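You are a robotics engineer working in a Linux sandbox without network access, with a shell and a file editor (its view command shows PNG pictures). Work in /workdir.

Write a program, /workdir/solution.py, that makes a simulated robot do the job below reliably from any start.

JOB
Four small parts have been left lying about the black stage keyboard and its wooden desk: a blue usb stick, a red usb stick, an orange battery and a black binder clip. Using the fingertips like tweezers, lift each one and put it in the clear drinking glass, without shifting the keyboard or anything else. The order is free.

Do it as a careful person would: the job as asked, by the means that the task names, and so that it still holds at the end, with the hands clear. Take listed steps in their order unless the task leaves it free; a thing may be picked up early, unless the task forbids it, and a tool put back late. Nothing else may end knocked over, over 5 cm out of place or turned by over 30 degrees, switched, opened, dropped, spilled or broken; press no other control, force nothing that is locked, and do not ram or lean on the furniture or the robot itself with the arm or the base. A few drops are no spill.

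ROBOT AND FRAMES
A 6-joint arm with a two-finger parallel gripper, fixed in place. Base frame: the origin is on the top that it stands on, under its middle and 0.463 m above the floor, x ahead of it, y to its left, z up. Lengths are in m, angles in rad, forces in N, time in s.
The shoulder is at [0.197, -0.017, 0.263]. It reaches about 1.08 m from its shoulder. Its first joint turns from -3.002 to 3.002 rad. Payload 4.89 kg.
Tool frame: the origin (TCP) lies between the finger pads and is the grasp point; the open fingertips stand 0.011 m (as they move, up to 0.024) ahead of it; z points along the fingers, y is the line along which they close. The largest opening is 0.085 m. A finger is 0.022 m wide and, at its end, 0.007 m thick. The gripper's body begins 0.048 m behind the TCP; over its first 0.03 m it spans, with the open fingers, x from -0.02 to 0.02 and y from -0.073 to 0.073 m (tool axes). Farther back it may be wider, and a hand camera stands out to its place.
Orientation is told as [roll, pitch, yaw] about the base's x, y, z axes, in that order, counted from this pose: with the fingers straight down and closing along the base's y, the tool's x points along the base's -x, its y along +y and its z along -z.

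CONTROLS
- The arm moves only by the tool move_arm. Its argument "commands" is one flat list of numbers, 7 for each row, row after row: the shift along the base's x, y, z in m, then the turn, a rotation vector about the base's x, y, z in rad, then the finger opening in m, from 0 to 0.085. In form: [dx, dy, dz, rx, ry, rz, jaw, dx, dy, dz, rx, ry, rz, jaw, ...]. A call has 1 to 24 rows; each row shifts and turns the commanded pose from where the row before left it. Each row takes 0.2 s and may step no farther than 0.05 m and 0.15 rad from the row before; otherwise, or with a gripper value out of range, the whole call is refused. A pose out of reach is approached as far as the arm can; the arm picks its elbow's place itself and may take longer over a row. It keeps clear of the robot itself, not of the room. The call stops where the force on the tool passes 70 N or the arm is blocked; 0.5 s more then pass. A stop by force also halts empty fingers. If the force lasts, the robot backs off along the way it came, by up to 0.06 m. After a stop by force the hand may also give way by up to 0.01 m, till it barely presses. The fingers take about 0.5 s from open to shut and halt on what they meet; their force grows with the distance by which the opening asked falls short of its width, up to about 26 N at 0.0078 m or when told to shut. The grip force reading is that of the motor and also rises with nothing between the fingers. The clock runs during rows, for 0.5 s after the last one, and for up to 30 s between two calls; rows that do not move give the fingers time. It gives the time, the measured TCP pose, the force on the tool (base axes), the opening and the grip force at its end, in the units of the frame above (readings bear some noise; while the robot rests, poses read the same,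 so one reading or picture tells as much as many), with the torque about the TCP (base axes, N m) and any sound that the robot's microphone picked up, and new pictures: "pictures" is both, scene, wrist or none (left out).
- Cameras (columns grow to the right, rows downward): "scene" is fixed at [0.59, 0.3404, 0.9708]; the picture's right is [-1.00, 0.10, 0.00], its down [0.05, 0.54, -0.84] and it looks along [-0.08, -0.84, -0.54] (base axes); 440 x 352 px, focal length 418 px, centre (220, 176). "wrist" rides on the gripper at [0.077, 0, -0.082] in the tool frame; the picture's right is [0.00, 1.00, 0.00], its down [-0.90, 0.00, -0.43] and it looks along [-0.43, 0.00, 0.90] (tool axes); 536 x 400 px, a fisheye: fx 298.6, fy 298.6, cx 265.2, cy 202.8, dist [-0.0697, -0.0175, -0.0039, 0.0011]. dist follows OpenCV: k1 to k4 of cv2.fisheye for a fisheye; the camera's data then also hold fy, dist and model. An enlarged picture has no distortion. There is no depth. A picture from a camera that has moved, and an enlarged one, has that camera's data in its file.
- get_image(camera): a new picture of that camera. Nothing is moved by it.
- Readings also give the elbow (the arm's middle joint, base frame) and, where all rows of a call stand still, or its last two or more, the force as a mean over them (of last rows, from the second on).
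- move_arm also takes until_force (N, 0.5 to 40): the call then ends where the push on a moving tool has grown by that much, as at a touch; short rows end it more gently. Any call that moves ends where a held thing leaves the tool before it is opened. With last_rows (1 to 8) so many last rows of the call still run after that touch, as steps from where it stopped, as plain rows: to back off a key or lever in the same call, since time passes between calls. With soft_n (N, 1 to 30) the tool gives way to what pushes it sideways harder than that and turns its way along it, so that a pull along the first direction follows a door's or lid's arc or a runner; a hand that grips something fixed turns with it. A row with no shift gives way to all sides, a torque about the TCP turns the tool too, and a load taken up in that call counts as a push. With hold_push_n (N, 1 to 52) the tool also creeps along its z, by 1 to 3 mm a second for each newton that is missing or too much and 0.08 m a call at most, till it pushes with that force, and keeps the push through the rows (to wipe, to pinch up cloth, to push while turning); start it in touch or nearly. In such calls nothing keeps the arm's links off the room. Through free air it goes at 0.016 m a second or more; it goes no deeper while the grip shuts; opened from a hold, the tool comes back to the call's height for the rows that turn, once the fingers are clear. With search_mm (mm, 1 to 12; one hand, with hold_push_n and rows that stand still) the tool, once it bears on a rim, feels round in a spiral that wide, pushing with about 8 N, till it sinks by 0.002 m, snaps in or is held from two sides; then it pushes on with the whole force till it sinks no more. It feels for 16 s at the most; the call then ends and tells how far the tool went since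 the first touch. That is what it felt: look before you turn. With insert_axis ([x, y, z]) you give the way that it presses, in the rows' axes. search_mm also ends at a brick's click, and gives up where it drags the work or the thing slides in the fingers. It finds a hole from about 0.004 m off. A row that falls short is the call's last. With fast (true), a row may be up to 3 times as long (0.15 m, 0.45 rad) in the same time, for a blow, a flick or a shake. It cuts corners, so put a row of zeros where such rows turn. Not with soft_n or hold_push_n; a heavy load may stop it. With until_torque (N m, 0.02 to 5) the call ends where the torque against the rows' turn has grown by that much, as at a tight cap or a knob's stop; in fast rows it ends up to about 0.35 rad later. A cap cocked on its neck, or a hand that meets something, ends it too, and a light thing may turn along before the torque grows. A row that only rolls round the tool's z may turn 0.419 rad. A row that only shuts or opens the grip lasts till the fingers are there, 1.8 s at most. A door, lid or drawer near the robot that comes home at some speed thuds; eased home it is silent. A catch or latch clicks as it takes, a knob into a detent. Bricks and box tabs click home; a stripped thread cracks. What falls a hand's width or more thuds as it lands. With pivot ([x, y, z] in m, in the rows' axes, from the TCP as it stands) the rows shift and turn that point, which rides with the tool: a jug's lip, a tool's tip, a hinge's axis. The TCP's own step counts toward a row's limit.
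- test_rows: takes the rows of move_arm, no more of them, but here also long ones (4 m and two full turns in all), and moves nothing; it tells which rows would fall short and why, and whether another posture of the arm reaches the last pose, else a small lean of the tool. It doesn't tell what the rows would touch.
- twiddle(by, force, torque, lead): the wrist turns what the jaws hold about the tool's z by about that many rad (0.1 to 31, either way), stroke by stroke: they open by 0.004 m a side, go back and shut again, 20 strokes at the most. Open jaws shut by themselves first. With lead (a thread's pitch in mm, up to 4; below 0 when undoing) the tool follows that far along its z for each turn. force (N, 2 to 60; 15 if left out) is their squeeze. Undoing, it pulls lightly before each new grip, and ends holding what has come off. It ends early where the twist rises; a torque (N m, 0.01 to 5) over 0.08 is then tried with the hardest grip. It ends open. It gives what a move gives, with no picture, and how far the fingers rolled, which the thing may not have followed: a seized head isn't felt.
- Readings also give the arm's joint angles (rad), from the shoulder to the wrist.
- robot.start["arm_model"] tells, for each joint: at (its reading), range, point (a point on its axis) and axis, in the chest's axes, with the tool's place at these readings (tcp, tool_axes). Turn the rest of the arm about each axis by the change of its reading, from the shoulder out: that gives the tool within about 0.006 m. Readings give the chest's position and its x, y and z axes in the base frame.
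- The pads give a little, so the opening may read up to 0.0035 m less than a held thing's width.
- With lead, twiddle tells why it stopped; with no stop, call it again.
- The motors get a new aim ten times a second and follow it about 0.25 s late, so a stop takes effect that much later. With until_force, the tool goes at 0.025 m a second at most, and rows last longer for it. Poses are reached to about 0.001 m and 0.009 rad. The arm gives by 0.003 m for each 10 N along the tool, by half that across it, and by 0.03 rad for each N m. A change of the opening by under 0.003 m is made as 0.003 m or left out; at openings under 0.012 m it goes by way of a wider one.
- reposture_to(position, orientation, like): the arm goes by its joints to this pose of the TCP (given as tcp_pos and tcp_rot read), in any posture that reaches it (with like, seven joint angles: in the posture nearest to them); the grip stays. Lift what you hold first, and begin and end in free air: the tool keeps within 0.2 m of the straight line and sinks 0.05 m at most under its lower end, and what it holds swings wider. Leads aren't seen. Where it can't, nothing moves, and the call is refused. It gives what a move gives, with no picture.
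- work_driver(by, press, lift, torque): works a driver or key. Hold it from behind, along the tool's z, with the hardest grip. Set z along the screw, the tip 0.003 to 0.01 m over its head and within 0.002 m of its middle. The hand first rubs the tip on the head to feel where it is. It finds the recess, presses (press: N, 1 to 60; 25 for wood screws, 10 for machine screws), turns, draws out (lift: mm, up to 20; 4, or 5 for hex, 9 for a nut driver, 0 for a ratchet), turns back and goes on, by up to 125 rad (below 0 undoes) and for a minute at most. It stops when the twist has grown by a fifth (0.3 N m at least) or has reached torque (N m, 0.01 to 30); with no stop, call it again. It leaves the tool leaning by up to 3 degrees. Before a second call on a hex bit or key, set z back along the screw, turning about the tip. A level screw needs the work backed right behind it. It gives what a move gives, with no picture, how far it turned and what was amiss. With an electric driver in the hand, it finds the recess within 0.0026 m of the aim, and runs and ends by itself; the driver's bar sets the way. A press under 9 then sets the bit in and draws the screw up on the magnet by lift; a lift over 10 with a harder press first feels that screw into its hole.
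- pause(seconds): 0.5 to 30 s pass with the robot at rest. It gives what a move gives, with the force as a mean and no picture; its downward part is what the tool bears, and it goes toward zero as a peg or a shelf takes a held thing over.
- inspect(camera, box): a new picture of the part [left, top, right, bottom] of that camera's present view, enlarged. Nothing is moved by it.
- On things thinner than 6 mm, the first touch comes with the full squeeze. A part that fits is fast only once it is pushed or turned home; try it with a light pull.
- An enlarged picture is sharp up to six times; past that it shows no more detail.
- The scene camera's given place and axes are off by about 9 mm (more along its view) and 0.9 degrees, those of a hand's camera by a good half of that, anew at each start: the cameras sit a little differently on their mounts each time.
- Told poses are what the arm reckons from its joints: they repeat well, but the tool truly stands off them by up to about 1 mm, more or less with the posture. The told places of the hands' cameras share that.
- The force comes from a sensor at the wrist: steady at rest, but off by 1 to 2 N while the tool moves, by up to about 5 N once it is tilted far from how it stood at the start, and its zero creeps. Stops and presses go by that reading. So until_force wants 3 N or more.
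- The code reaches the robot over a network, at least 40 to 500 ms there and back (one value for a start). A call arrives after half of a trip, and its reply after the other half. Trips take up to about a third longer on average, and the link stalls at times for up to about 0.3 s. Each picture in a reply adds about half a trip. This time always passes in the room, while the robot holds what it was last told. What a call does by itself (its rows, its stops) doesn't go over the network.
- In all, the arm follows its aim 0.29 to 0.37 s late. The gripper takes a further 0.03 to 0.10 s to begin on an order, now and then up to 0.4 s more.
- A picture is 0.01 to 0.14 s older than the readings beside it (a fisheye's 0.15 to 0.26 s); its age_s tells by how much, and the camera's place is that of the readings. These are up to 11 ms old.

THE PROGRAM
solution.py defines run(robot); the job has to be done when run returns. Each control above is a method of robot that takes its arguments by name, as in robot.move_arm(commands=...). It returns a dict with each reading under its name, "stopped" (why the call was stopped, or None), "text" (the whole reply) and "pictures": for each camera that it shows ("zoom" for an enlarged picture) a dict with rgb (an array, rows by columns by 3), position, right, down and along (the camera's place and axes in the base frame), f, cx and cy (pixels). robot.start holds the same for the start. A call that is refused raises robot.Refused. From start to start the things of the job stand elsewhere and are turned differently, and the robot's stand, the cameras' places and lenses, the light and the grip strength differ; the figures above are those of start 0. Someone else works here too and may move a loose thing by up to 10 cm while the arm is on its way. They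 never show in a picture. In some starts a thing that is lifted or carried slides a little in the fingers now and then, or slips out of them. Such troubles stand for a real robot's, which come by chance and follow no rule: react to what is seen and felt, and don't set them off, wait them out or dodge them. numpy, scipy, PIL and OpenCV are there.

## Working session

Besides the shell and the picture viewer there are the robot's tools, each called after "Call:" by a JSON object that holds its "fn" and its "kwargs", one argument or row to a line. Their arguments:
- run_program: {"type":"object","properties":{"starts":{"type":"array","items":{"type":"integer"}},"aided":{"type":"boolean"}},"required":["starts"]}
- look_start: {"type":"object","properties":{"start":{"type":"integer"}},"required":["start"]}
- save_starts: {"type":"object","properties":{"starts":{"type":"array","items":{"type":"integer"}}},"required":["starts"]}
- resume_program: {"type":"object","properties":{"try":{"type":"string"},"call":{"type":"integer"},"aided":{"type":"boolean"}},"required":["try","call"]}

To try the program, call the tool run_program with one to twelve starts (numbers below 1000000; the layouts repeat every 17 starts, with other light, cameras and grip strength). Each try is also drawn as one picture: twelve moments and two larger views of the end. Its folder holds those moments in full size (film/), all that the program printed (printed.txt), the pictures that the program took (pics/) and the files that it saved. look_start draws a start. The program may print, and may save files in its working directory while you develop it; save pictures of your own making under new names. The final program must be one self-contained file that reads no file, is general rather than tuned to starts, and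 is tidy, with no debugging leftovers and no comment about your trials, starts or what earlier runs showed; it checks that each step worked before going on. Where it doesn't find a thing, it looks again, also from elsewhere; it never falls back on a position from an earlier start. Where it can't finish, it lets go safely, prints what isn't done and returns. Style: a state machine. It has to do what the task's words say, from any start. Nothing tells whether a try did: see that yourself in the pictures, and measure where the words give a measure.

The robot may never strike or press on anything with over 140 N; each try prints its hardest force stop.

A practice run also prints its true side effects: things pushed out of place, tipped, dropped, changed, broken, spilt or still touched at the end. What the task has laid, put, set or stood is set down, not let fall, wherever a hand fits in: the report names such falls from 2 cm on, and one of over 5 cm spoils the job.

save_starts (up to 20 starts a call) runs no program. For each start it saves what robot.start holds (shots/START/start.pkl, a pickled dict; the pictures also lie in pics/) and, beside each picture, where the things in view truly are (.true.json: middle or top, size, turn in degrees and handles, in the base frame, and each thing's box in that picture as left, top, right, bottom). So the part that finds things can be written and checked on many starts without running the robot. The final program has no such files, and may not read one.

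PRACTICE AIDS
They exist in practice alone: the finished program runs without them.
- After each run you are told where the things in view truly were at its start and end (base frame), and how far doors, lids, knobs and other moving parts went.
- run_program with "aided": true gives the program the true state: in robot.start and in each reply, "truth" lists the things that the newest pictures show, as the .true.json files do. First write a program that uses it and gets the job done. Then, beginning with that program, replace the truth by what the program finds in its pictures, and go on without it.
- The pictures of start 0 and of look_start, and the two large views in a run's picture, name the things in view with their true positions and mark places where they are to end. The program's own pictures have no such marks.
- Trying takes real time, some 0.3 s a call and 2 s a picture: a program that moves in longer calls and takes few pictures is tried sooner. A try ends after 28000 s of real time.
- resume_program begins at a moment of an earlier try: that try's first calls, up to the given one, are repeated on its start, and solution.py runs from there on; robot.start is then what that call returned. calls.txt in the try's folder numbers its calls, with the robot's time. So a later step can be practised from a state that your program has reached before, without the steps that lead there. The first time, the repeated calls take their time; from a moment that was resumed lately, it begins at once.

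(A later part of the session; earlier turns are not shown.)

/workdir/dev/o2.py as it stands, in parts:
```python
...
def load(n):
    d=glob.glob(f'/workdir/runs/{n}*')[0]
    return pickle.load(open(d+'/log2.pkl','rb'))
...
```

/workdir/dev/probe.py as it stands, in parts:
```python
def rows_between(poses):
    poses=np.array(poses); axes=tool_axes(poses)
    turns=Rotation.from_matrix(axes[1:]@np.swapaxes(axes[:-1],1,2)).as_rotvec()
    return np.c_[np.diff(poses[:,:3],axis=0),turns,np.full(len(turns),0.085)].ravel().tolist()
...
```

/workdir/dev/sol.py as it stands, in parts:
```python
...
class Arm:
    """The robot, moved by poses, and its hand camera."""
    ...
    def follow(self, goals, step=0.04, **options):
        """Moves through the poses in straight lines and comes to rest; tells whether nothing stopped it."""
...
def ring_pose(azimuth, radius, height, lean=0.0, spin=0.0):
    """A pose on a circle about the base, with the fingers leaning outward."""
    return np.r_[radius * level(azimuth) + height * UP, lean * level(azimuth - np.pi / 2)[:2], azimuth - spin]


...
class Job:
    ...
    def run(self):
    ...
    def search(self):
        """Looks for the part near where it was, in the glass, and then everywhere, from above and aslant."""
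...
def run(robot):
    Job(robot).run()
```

Call:
{"fn": "run_program", "kwargs": {
  "starts": [26],
  "aided": true
}}

```text
start 26: the program ran to its end; ended at 10 s after 56 calls; force stops 0; side effects: none; picture: runs/016_start26/film.png
truly, at the start (base frame, m): usb stick middle [0.673, -0.275, 0.419], turned 135.0 degrees; drinking glass middle [0.402, -0.503, 0.345], turned 166.0 degrees; usb stick middle [0.79, -0.194, 0.401], turned 131.0 degrees; rechargeable battery middle [0.438, -0.651, 0.309], turned 135.0 degrees; binder clip middle [0.28, -0.532, 0.31], turned 134.0 degrees
truly, at the end (base frame, m): usb stick middle [0.673, -0.275, 0.419], turned 135.0 degrees; drinking glass middle [0.402, -0.503, 0.345], turned 166.0 degrees; usb stick middle [0.79, -0.194, 0.401], turned 131.0 degrees; rechargeable battery middle [0.438, -0.651, 0.309], turned 135.0 degrees; binder clip middle [0.28, -0.532, 0.31], turned 134.0 degrees; white master button middle [0.592, -0.473, 0.552], slid to -0.0 (shut 0.0, open 0.002); channel seven treble knob middle [0.617, -0.496, 0.559], turned to 135.0 degrees (shut 0.0, open 270.0); channel six treble knob middle [0.636, -0.516, 0.559], turned to 165.0 degrees (shut 0.0, open 270.0); channel seven bass knob middle [0.638, -0.477, 0.552], turned to 195.0 degrees (shut 0.0, open 270.0); channel five treble knob middle [0.654, -0.536, 0.559], turned to 195.0 degrees (shut 0.0, open 270.0); channel six bass knob middle [0.656, -0.497, 0.552], turned to 225.0 degrees (shut 0.0, open 270.0); channel seven pan knob middle [0.658, -0.458, 0.544], turned to 135.0 degrees (shut 0.0, open 270.0); channel four treble knob middle [0.673, -0.556, 0.559], turned to 225.0 degrees (shut 0.0, open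 270.0); channel five bass knob middle [0.675, -0.517, 0.552], turned to 135.0 degrees (shut 0.0, open 270.0); channel six pan knob middle [0.677, -0.478, 0.544], turned to 135.0 degrees (shut 0.0, open 270.0); channel seven fader middle [0.676, -0.442, 0.536], slid to 0.06 (shut 0.0, open 0.06)
truly, parts that move: channel seven treble knob turns from 0 (shut) to 270 (open) degrees: 135 at the start, 135 to 135 on the way, 135 at the end; channel six treble knob turns from 0 (shut) to 270 (open) degrees: 165 at the start, 165 to 165 on the way, 165 at the end; channel seven bass knob turns from 0 (shut) to 270 (open) degrees: 195 at the start, 195 to 195 on the way, 195 at the end; channel five treble knob turns from 0 (shut) to 270 (open) degrees: 195 at the start, 195 to 195 on the way, 195 at the end; channel six bass knob turns from 0 (shut) to 270 (open) degrees: 225 at the start, 225 to 225 on the way, 225 at the end; channel seven pan knob turns from 0 (shut) to 270 (open) degrees: 135 at the start, 135 to 135 on the way, 135 at the end; channel four treble knob turns from 0 (shut) to 270 (open) degrees: 225 at the start, 225 to 225 on the way, 225 at the end; channel five bass knob turns from 0 (shut) to 270 (open) degrees: 135 at the start, 135 to 135 on the way, 135 at the end
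[ 0.083 -0.379  0.581  0.    -0.    -0.   ] [-1.871, -0.255, 0.0, 1.436, 1.182, 1.571, -1.869]
[0, 0, 0.04, 0, 0, 0] would fall short: row 1 (row 1: the arm would meet the robot's body; short by 0.04 m and 0.0 rad; no clear posture reaches the last pose from here; it does with the tool turned by [-0.524, 0.0, 0.0] r
[0, 0, -0.04, 0, 0, 0] would fall short: row 1 (row 1: the arm would meet the robot's body; short by 0.029 m and 0.0 rad; no clear posture reaches the last pose from here; it does with the tool turned by [-0.192, 0.192, 0.0
[0.04, 0, 0, 0, 0, 0] every row is in reach
[-0.04, 0, 0, 0, 0, 0] would fall short: row 1 (row 1: the arm would meet the robot's body; short by 0.031 m and 0.0 rad; no clear posture reaches the last pose from here; it does with the tool turned by [-0.192, 0.192, 0.0
[0, -0.04, 0, 0, 0, 0] every row is in reach
[0, 0, 0, 0, 0, 0.3] every row is in reach
[0, 0, 0, 0, 0, -0.3] every row is in reach
True time: 4.5
tcp_pos: [0.3349, -0.521, 0.6602]
tcp_rot: [-0.005, 0.002, -0.998]
ft_force: [-0.7, 0.1, 0
0.45 -1.5  r0.42:-1.40 r0.46:-1.60 r0.5:-1.65 r0.54:-1.65 r0.6:-1.65 r0.68:-1.65
0.45 0  r0.42:-1.40 r0.46:-1.60 r0.5:-1.65 r0.54:-1.65 r0.6:-1.65 r0.68:-1.65
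0.45 1.5  r0.42:-1.40 r0.46:-1.60 r0.5:-1.65 r0.54:-1.65 r0.6:-1.65 r0.68:-1.65
0.45 2.9  r0.42:-1.40 r0.46:-1.60 r0.5:-1.65 r0.54:-1.65 r0.6:-1.65 r0.68:-1.65
0.66 -1.5  r0.42:-1.15 r0.46:-1.25 r0.5:-1.65 r0.54:-1.65 r0.6:-1.65 r0.68:-1.00
0.66 0  r0.42:-1.15 r0.46:-1.25 r0.5:-1.65 r0.54:-1.65 r0.6:-1.65 r0.68:-1.00
0.66 1.5  r0.42:-1.15 r0.46:-1.25 r0.5:-1.65 r0.54:-1.65 r0.6:-1.65 r0.68:-1.00
0.66 2.9  r0.42:-1.15 r0.46:-1.25 r0.5:-1.65 r0.54:-1.65 r0.6:-1.65 r0.68:-1.00
```

```bash
cd /workdir/dev; cat kin.py | head -60; python - <<'E'
import pickle
for z,s,r,t in pickle.load(open('/workdir/runs/016_start26/probe.pkl','rb')):
    if s==0: print(z,r,t[:330].replace('\n',' | '))
import glob
d=pickle.load(open(glob.glob('/workdir/shots/*/start.pkl')[0],'rb')); print(d['arm_model'])
E
```

```text
import numpy as np, pickle
from scipy.spatial.transform import Rotation as Rot
from base import *
class Kin:
    def __init__(s, start):
        m = start['arm_model']; k = [i for i, a in enumerate(m['axis']) if np.linalg.norm(a) > .5]
        s.k = k; c = np.array(start['chest position'])
        s.at = np.array(m['at'])[k]; s.rng = np.array(m['range'])[k]
        s.pt = np.array(m['point'])[k] + c; s.ax = np.array(m['axis'])[k]; s.ax /= np.linalg.norm(s.ax, axis=1)[:, None]
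        s.tcp = np.array(m['tcp']) + c; s.Rt = np.array(m['tool_axes']).T
    def fk(s, q):
        R = np.eye(3); t = np.zeros(3); pts = []; axs = []
        for p, a, d in zip(s.pt, s.ax, q - s.at):
            pts.append(R @ p + t); axs.append(R @ a)
            Q = cv2.Rodrigues(a * d)[0]
            t = t + R @ (p - Q @ p); R = R @ Q
        return R @ s.tcp + t, R @ s.Rt, np.array(pts), np.array(axs)
    def ik(s, p, R, q=None):
        q = (s.at if q is None else q).copy()
        for i in range(100):
            P, Q, pts, axs = s.fk(q)
            e = np.r_[p - P, 0.3 * cv2.Rodrigues(R @ Q.T)[0].ravel()]
            if np.linalg.norm(e) < 2e-4: return q, True
            J = np.vstack([np.cross(axs, P - pts).T, 0.3 * axs.T])
            dq = np.linalg.solve(J.T @ J + 1e-4 * np.eye(6), J.T @ e)
            q = np.clip(q + dq * min(1, 0.3 / np.abs(dq).max()), s.rng[:, 0], s.rng[:, 1])
        return q, False
if __name__ == '__main__':
    st = pickle.load(open('../shots/0/start.pkl', 'rb')); K = Kin(st)
    q, ok = K.ik(np.array([0.7902, -0.1934, 0.5009]), Rof([0.004, 0.002, 0.789])); print(q, ok, K.fk(q)[2].round(3))
    for r in (0.3, 0.4, 0.5, 0.55, 0.6, 0.65, 0.7, 0.75, 0.8, 0.85, 0.9):
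        out = []
        for tilt in (-0.6, -0.3, 0, 0.2, 0.44):
            best = 0
            for z in np.arange(0.3, 1.0, 0.01):
                q, ok = K.ik(np.array([r * .707, -r * .707, z]), Ryaw(-np.pi / 4, tilt))
                if ok and q[2] > 0.2: best = z
            out.append(round(best, 2))
        print(r, [float(o) for o in out])
0.45 0.42 would fall short: row 9, 10, 11, 12, 13, 14, 15, 16, 17, 18, 19, 20, 21, 22, 23 (row 9: the arm would meet the robot's body; short by 0.007 m and 0.017 rad; no clear posture reaches the last pose from here; it does with the tool turned by [-0.14, -0.227, 0.0] rad about the base axes)
0.45 0.46 would fall short: row 13, 14, 15, 16, 17, 18, 19, 20, 21, 22, 23 (row 13: the arm would meet the robot's body; short by 0.017 m and 0.035 rad; no clear posture reaches the last pose from here; it does with the tool turned by [0.227, -0.14, 0.0] rad about the base axes)
0.45 0.5 would fall short: row 14, 15, 16, 17, 18, 19, 20, 21, 22, 23 (row 14: the arm would meet the robot's body; short by 0.019 m and 0.035 rad; another posture of the arm reaches the last pose)
0.45 0.54 would fall short: row 14, 15, 16, 17, 18, 19, 20, 21, 22, 23 (row 14: the arm would meet the robot's body; short by 0.006 m and 0.017 rad; another posture of the arm reaches the last pose)
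0.45 0.6 would fall short: row 14, 15, 16, 17, 18, 19, 20, 21, 22, 23 (row 14: the arm would meet the robot's body; short by 0.013 m and 0.017 rad; no clear posture reaches the last pose from here)
0.45 0.68 would fall short: row 14, 15, 16, 17, 18, 19, 20, 21, 22, 23 (row 14: the arm would meet the robot's body; short by 0.008 m and 0.017 rad; no clear posture reaches the last pose from here)
0.66 0.42 would fall short: row 4, 5, 6, 7, 8, 9, 10, 11, 12, 13, 14, 15, 16, 17, 18, 19, 20, 21, 22, 23 (row 4: the arm would meet the robot's body; short by 0.02 m and 0.052 rad; no clear posture reaches the last pose from here; it does with the tool turned by [0.07, -0.262, 0.0] rad about the base axes)
0.66 0.46 would fall short: row 6, 7, 8, 9, 10, 11, 12, 13, 14, 15, 16, 17, 18, 19, 20, 21, 22, 23 (row 6: the arm would meet the robot's body; short by 0.009 m and 0.017 rad; no clear posture reaches the last pose from here; it does with the tool turned by [-0.262, -0.07, 0.0] rad about the base axes)
0.66 0.5 would fall short: row 14, 15, 16, 17, 18, 19, 20, 21, 22, 23 (row 14: the arm would meet the robot's body; short by 0.015 m and 0.035 rad; no clear posture reaches the last pose from here; it does with the tool turned by [-0.262, -0.454, 0.0] rad about the base axes)
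0.66 0.54 would fall short: row 14, 15, 16, 17, 18, 19, 20, 21, 22, 23 (row 14: the arm would meet the robot's body; short by 0.025 m and 0.052 rad; no clear posture reaches the last pose from here; it does with the tool turned by [-0.506, -0.14, 0.0] rad about the base axes)
0.66 0.6 would fall short: row 14, 15, 16, 17, 18, 19, 20, 21, 22, 23 (row 14: the arm would meet the robot's body; short by 0.028 m and 0.052 rad; no clear posture reaches the last pose from here)
0.66 0.68 would fall short: row 1, 2, 3, 4, 5, 6, 7, 8, 9, 10, 11, 12, 13, 14, 15, 16, 17, 18, 19, 20, 21, 22, 23 (row 1: joint 3 at its end (1 is at the shoulder); short by 0.025 m and 0.0 rad; no clear posture reaches the last pose from here)
{'at': [-0.46653, -0.32934, 0.0, 1.3631, 1.03411, 1.5708, -0.46565], 'range': [[-2.96706, 2.96706], [-1.65806, 1.95477], [0.0, 0.0], [0.03491, 2.86234], [-1.15192, 4.76475], [-2.96706, 2.96706], [-3.05433, 3.05433]], 'point': [[0.06, 0.0, 0.0], [0.1221, 0.1233, 0.0], [0.1221, 0.1233, 0.0], [-0.0596, 0.0681, 0.4022], [0.2412, -0.0834, 0.6027], [0.2983, 0.03, 0.6027], [0.3876, -0.015, 0.5028]], 'axis': [[0.0, 0.0, 1.0], [0.4498, 0.8931, 0.0], [0.0, 0.0, 0.0], [0.4498, 0.8931, 0.0], [-0.4498, -0.8931, 0.0], [-0.8931, 0.4498, -0.0003], [0.0003, -0.0002, -1.0]], 'slides': [False, False, False, False, False, False, False], 'tcp': [0.3877, -0.015, 0.3607], 'tool_axes': [[-1.0, 0.0009, -0.0003], [0.0009, 1.0, -0.0002], [0.0003, -0.0002, -1.0]]}
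```

View /workdir/runs/015_start26/film.png

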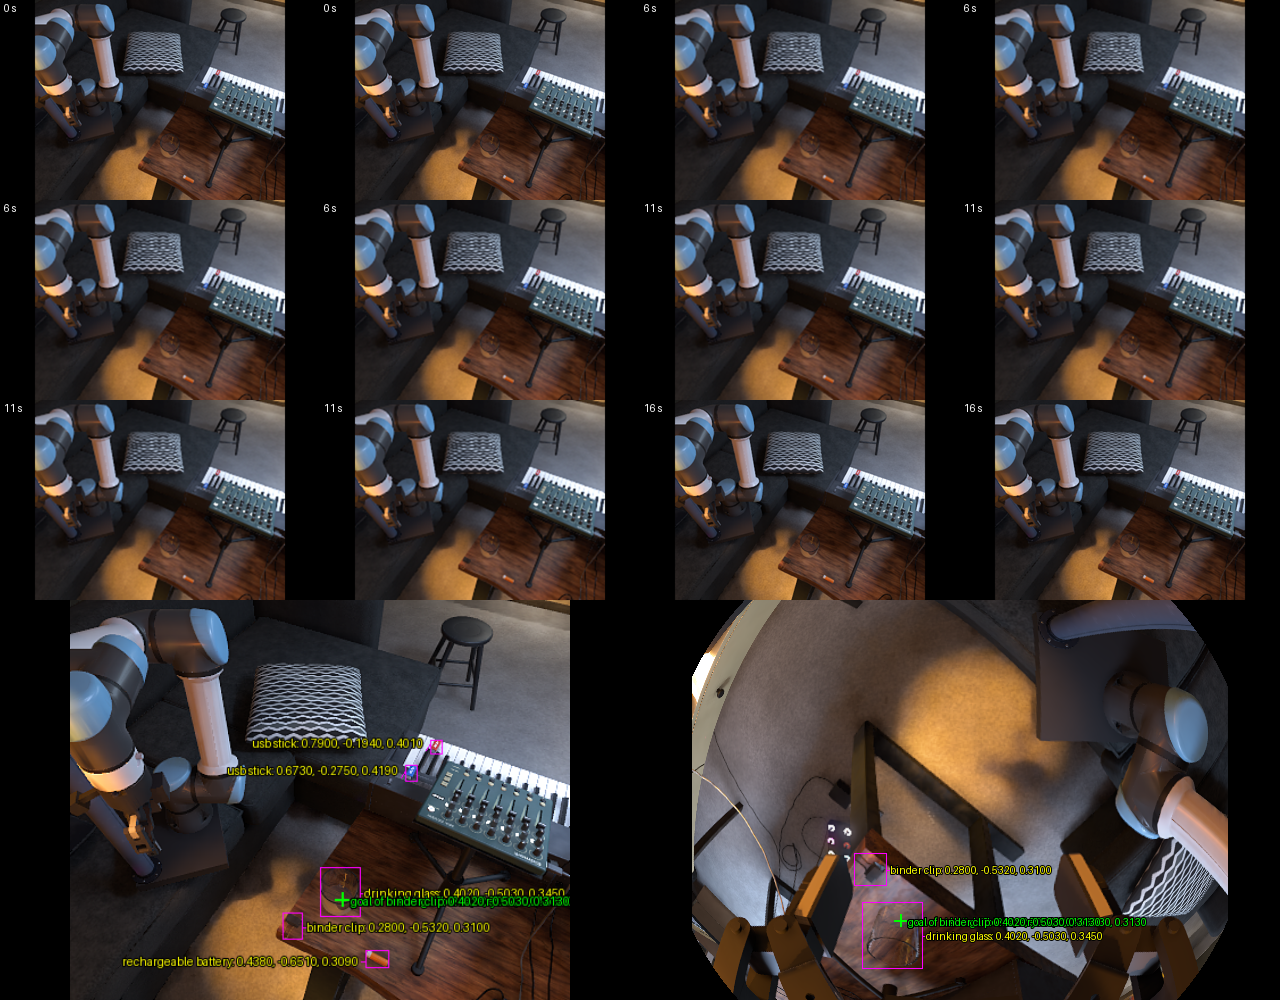

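```bash
cd /workdir/dev; python - <<'E'
s=open('probe.py').read().split('def run')[0]
open('probe.py','w').write(s+'''def run(robot):
    import re, pickle
    np.set_printoptions(suppress=True,precision=3,linewidth=200)
    arm=Arm(robot); p=arm.pose
    arm.follow([p+[0.15,-0.08,0.0,0,0,0],ring_pose(-0.7,0.56,0.62),ring_pose(-0.7,0.56,0.66)])
    p=arm.pose; out=[]; f=open('probe.txt','w')
    for z in (0.35,0.45,0.55,0.66,0.76):
        line=''
        for r in (0.36,0.39,0.42,0.45,0.48,0.51,0.56):
            az=np.arange(-0.7,-1.85,-0.05)
            t=robot.test_rows(commands=rows_between([p]+[ring_pose(a,r,z,0,0) for a in az]))['text']
            out.append((z,r,t)); m=re.search(r'\\(row (\\d+): ([^;]*);',t)
            line+=f" r{r}:{az[int(m[1])-1]:.2f}{'' if 'body' in m[2] else '*'}" if m else f" r{r}:ok"
        print(z,line,file=f)
    pickle.dump(out,open('probe.pkl','wb'))
''')
E
cat sol.py probe.py > ../solution.py
python - <<'E'
import pickle,glob,numpy as np
for f in sorted(glob.glob('/workdir/shots/*/start.pkl'),key=lambda f:int(f.split('/')[-2])):
    d=pickle.load(open(f,'rb')); s=d['pictures']['scene']; o,r=np.array(s['position']),np.array(s['along']); c=o+r*(0.3-o[2])/r[2]
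    print(f.split('/')[-2],np.round(d['tcp_pos'],2),'j1',round(d['joint angles'][0],2),'cam',o.round(2),'az',np.arctan2(c[1],c[0]).round(2))
E
```

```text
0 [ 0.14 -0.45  0.61] j1 -1.7 cam [0.59 0.34 0.97] az -0.95
1 [0.39 0.02 0.62] j1 -0.37 cam [ 0.02 -0.65  1.16] az -0.32
2 [ 0.21 -0.32  0.65] j1 -1.51 cam [0.37 0.36 1.01] az -0.89
3 [ 0.39 -0.02  0.62] j1 -0.47 cam [0.96 0.21 0.96] az -1.06
4 [0.47 0.05 0.6 ] j1 -0.2 cam [ 0.15 -0.85  1.08] az -0.33
5 [ 0.13 -0.37  0.58] j1 -1.76 cam [ 0.31 -0.92  1.15] az -0.56
6 [ 0.45 -0.15  0.61] j1 -0.69 cam [ 0.02 -0.74  1.06] az -0.3
7 [ 0.16 -0.35  0.58] j1 -1.67 cam [-0.1  -0.77  0.99] az -0.39
8 [ 0.32 -0.22  0.58] j1 -1.11 cam [ 0.12 -0.81  1.07] az -0.32
9 [ 0.32 -0.21  0.68] j1 -1.08 cam [-0.08 -0.69  1.02] az -0.38
10 [ 0.46 -0.11  0.61] j1 -0.58 cam [ 0.11 -0.82  1.12] az -0.46
11 [ 0.2  -0.33  0.66] j1 -1.54 cam [0.86 0.17 1.1 ] az -0.83
12 [ 0.16 -0.35  0.6 ] j1 -1.66 cam [ 0.05 -0.65  1.15] az -0.36
13 [ 0.44 -0.23  0.62] j1 -0.85 cam [-0.02 -0.71  1.04] az -0.33
14 [0.39 0.   0.65] j1 -0.41 cam [-0.02 -0.58  1.16] az -0.37
15 [ 0.45 -0.15  0.62] j1 -0.7 cam [-0.03 -0.39  1.19] az -0.61
16 [ 0.11 -0.42  0.58] j1 -1.77 cam [0.86 0.17 1.07] az -0.81
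```

Call:
{"fn": "run_program", "kwargs": {
  "starts": [24,26],
  "aided": true
}}

```text
start 24: the program ran to its end; ended at 9 s after 36 calls; force stops 0; side effects: none; picture: runs/017_start24/film.png
truly, at the start (base frame, m): usb stick middle [0.673, -0.346, 0.419], turned 135.0 degrees; drinking glass middle [0.454, -0.468, 0.345], turned -98.0 degrees; usb stick middle [0.79, -0.264, 0.401], turned 131.0 degrees; rechargeable battery middle [0.438, -0.721, 0.309], turned 135.0 degrees; binder clip middle [0.329, -0.582, 0.31], turned 55.0 degrees
truly, at the end (base frame, m): usb stick middle [0.673, -0.346, 0.419], turned 135.0 degrees; drinking glass middle [0.454, -0.468, 0.345], turned -98.0 degrees; usb stick middle [0.79, -0.264, 0.401], turned 131.0 degrees; rechargeable battery middle [0.438, -0.721, 0.309], turned 135.0 degrees; binder clip middle [0.329, -0.582, 0.31], turned 55.0 degrees; white master button middle [0.592, -0.544, 0.552], slid to -0.0 (shut 0.0, open 0.002); keyboard power switch middle [0.605, -0.363, 0.424], turned to 11.0 degrees (shut -11.0, open 11.0); controller play button middle [0.665, -0.477, 0.526], slid to -0.0 (shut 0.0, open 0.002); channel seven treble knob middle [0.617, -0.566, 0.559], turned to 135.0 degrees (shut 0.0, open 270.0); channel seven bass knob middle [0.638, -0.547, 0.552], turned to 195.0 degrees (shut 0.0, open 270.0); controller stop button middle [0.68, -0.463, 0.52], slid to -0.0 (shut 0.0, open 0.002); channel seven pan knob middle [0.658, -0.528, 0.544], turned to 135.0 degrees (shut 0.0, open 270.0); channel seven fader middle [0.676, -0.512, 0.536], slid to 0.06 (shut 0.0, open 0.06); controller record button middle [0.694, -0.45, 0.515], slid to -0.0 (shut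 0.0, open 0.002); channel six treble knob middle [0.636, -0.587, 0.559], turned to 165.0 degrees (shut 0.0, open 270.0); channel six bass knob middle [0.656, -0.568, 0.552], turned to 225.0 degrees (shut 0.0, open 270.0)
truly, parts that move: white master button slides from 0 (shut) to 2 (open) mm: -0 at the start, -0 to -0 on the way, -0 at the end; keyboard power switch turns from -11 (shut) to 11 (open) degrees: 11 at the start, 11 to 11 on the way, 11 at the end; controller play button slides from 0 (shut) to 2 (open) mm: -0 at the start, -0 to -0 on the way, -0 at the end; channel seven treble knob turns from 0 (shut) to 270 (open) degrees: 135 at the start, 135 to 135 on the way, 135 at the end; channel seven bass knob turns from 0 (shut) to 270 (open) degrees: 195 at the start, 195 to 195 on the way, 195 at the end; controller stop button slides from 0 (shut) to 2 (open) mm: -0 at the start, -0 to -0 on the way, -0 at the end; channel seven pan knob turns from 0 (shut) to 270 (open) degrees: 135 at the start, 135 to 135 on the way, 135 at the end; channel seven fader slides from 0 (shut) to 60 (open) mm: 60 at the start, 60 to 60 on the way, 60 at the end

start 26: the program ran to its end; ended at 8 s after 36 calls; force stops 0; side effects: none; picture: runs/017_start26/film.png
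truly, at the start (base frame, m): usb stick middle [0.673, -0.275, 0.419], turned 135.0 degrees; drinking glass middle [0.402, -0.503, 0.345], turned 166.0 degrees; usb stick middle [0.79, -0.194, 0.401], turned 131.0 degrees; rechargeable battery middle [0.438, -0.651, 0.309], turned 135.0 degrees; binder clip middle [0.28, -0.532, 0.31], turned 134.0 degrees
truly, at the end (base frame, m): usb stick middle [0.673, -0.275, 0.419], turned 135.0 degrees; drinking glass middle [0.402, -0.503, 0.345], turned 166.0 degrees; usb stick middle [0.79, -0.194, 0.401], turned 131.0 degrees; rechargeable battery middle [0.438, -0.651, 0.309], turned 135.0 degrees; binder clip middle [0.28, -0.532, 0.31], turned 134.0 degrees; white master button middle [0.592, -0.473, 0.552], slid to -0.0 (shut 0.0, open 0.002); channel seven treble knob middle [0.617, -0.496, 0.559], turned to 135.0 degrees (shut 0.0, open 270.0); channel seven bass knob middle [0.638, -0.477, 0.552], turned to 195.0 degrees (shut 0.0, open 270.0); channel seven pan knob middle [0.658, -0.458, 0.544], turned to 135.0 degrees (shut 0.0, open 270.0); controller play button middle [0.665, -0.407, 0.526], slid to -0.0 (shut 0.0, open 0.002); channel six treble knob middle [0.636, -0.516, 0.559], turned to 165.0 degrees (shut 0.0, open 270.0); channel six bass knob middle [0.656, -0.497, 0.552], turned to 225.0 degrees (shut 0.0, open 270.0); channel seven fader middle [0.676, -0.442, 0.536], slid to 0.06 (shut 0.0, open 0.06); controller stop button middle [0.68, -0.393, 0.52], slid to -0.0 (shut 0.0, open 0.002); channel six pan knob middle [0.677, -0.478, 0.544], turned to 135.0 degrees (shut 0.0, open 270.0); keyboard power switch middle [0.605, -0.293, 0.424], turned to 11.0 degrees (shut -11.0, open 11.0)
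truly, parts that move: channel seven treble knob turns from 0 (shut) to 270 (open) degrees: 135 at the start, 135 to 135 on the way, 135 at the end; channel seven bass knob turns from 0 (shut) to 270 (open) degrees: 195 at the start, 195 to 195 on the way, 195 at the end; channel seven pan knob turns from 0 (shut) to 270 (open) degrees: 135 at the start, 135 to 135 on the way, 135 at the end; channel six treble knob turns from 0 (shut) to 270 (open) degrees: 165 at the start, 165 to 165 on the way, 165 at the end; channel six bass knob turns from 0 (shut) to 270 (open) degrees: 225 at the start, 225 to 225 on the way, 225 at the end; channel seven fader slides from 0 (shut) to 60 (open) mm: 60 at the start, 60 to 60 on the way, 60 at the end; channel six pan knob turns from 0 (shut) to 270 (open) degrees: 135 at the start, 135 to 135 on the way, 135 at the end; channel five treble knob turns from 0 (shut) to 270 (open) degrees: 195 at the start, 195 to 195 on the way, 195 at the end
```

```bash
cat /workdir/runs/017_start*/probe.txt
```

```text
0.35  r0.36:-1.35 r0.39:-1.35 r0.42:-1.45 r0.45:-1.55 r0.48:-1.65 r0.51:-1.65 r0.56:-1.70
0.45  r0.36:-1.35 r0.39:-1.35 r0.42:-1.40 r0.45:-1.55 r0.48:-1.65 r0.51:-1.65 r0.56:-1.70
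0.55  r0.36:-1.35 r0.39:-1.35 r0.42:-1.45 r0.45:-1.55 r0.48:-1.65 r0.51:-1.65 r0.56:-1.70
0.66  r0.36:-0.90 r0.39:-1.00 r0.42:-1.10 r0.45:-1.20 r0.48:-1.30 r0.51:-1.55 r0.56:-1.60
0.76  r0.36:-1.20 r0.39:-1.15 r0.42:-1.20 r0.45:-1.30 r0.48:-1.40 r0.51:-0.90* r0.56:-0.70*
0.35  r0.36:-1.35 r0.39:-1.35 r0.42:-1.40 r0.45:-1.55 r0.48:-1.65 r0.51:-1.65 r0.56:-1.70
0.45  r0.36:-1.35 r0.39:-1.35 r0.42:-1.40 r0.45:-1.55 r0.48:-1.65 r0.51:-1.65 r0.56:-1.70
0.55  r0.36:-1.35 r0.39:-1.35 r0.42:-1.45 r0.45:-1.55 r0.48:-1.65 r0.51:-1.65 r0.56:-1.70
0.66  r0.36:-1.05 r0.39:-1.10 r0.42:-1.15 r0.45:-1.20 r0.48:-1.65 r0.51:-1.65 r0.56:-1.60
0.76  r0.36:-0.95 r0.39:-1.05 r0.42:-1.10 r0.45:-1.25 r0.48:-1.45* r0.51:-0.90* r0.56:-0.70*
```

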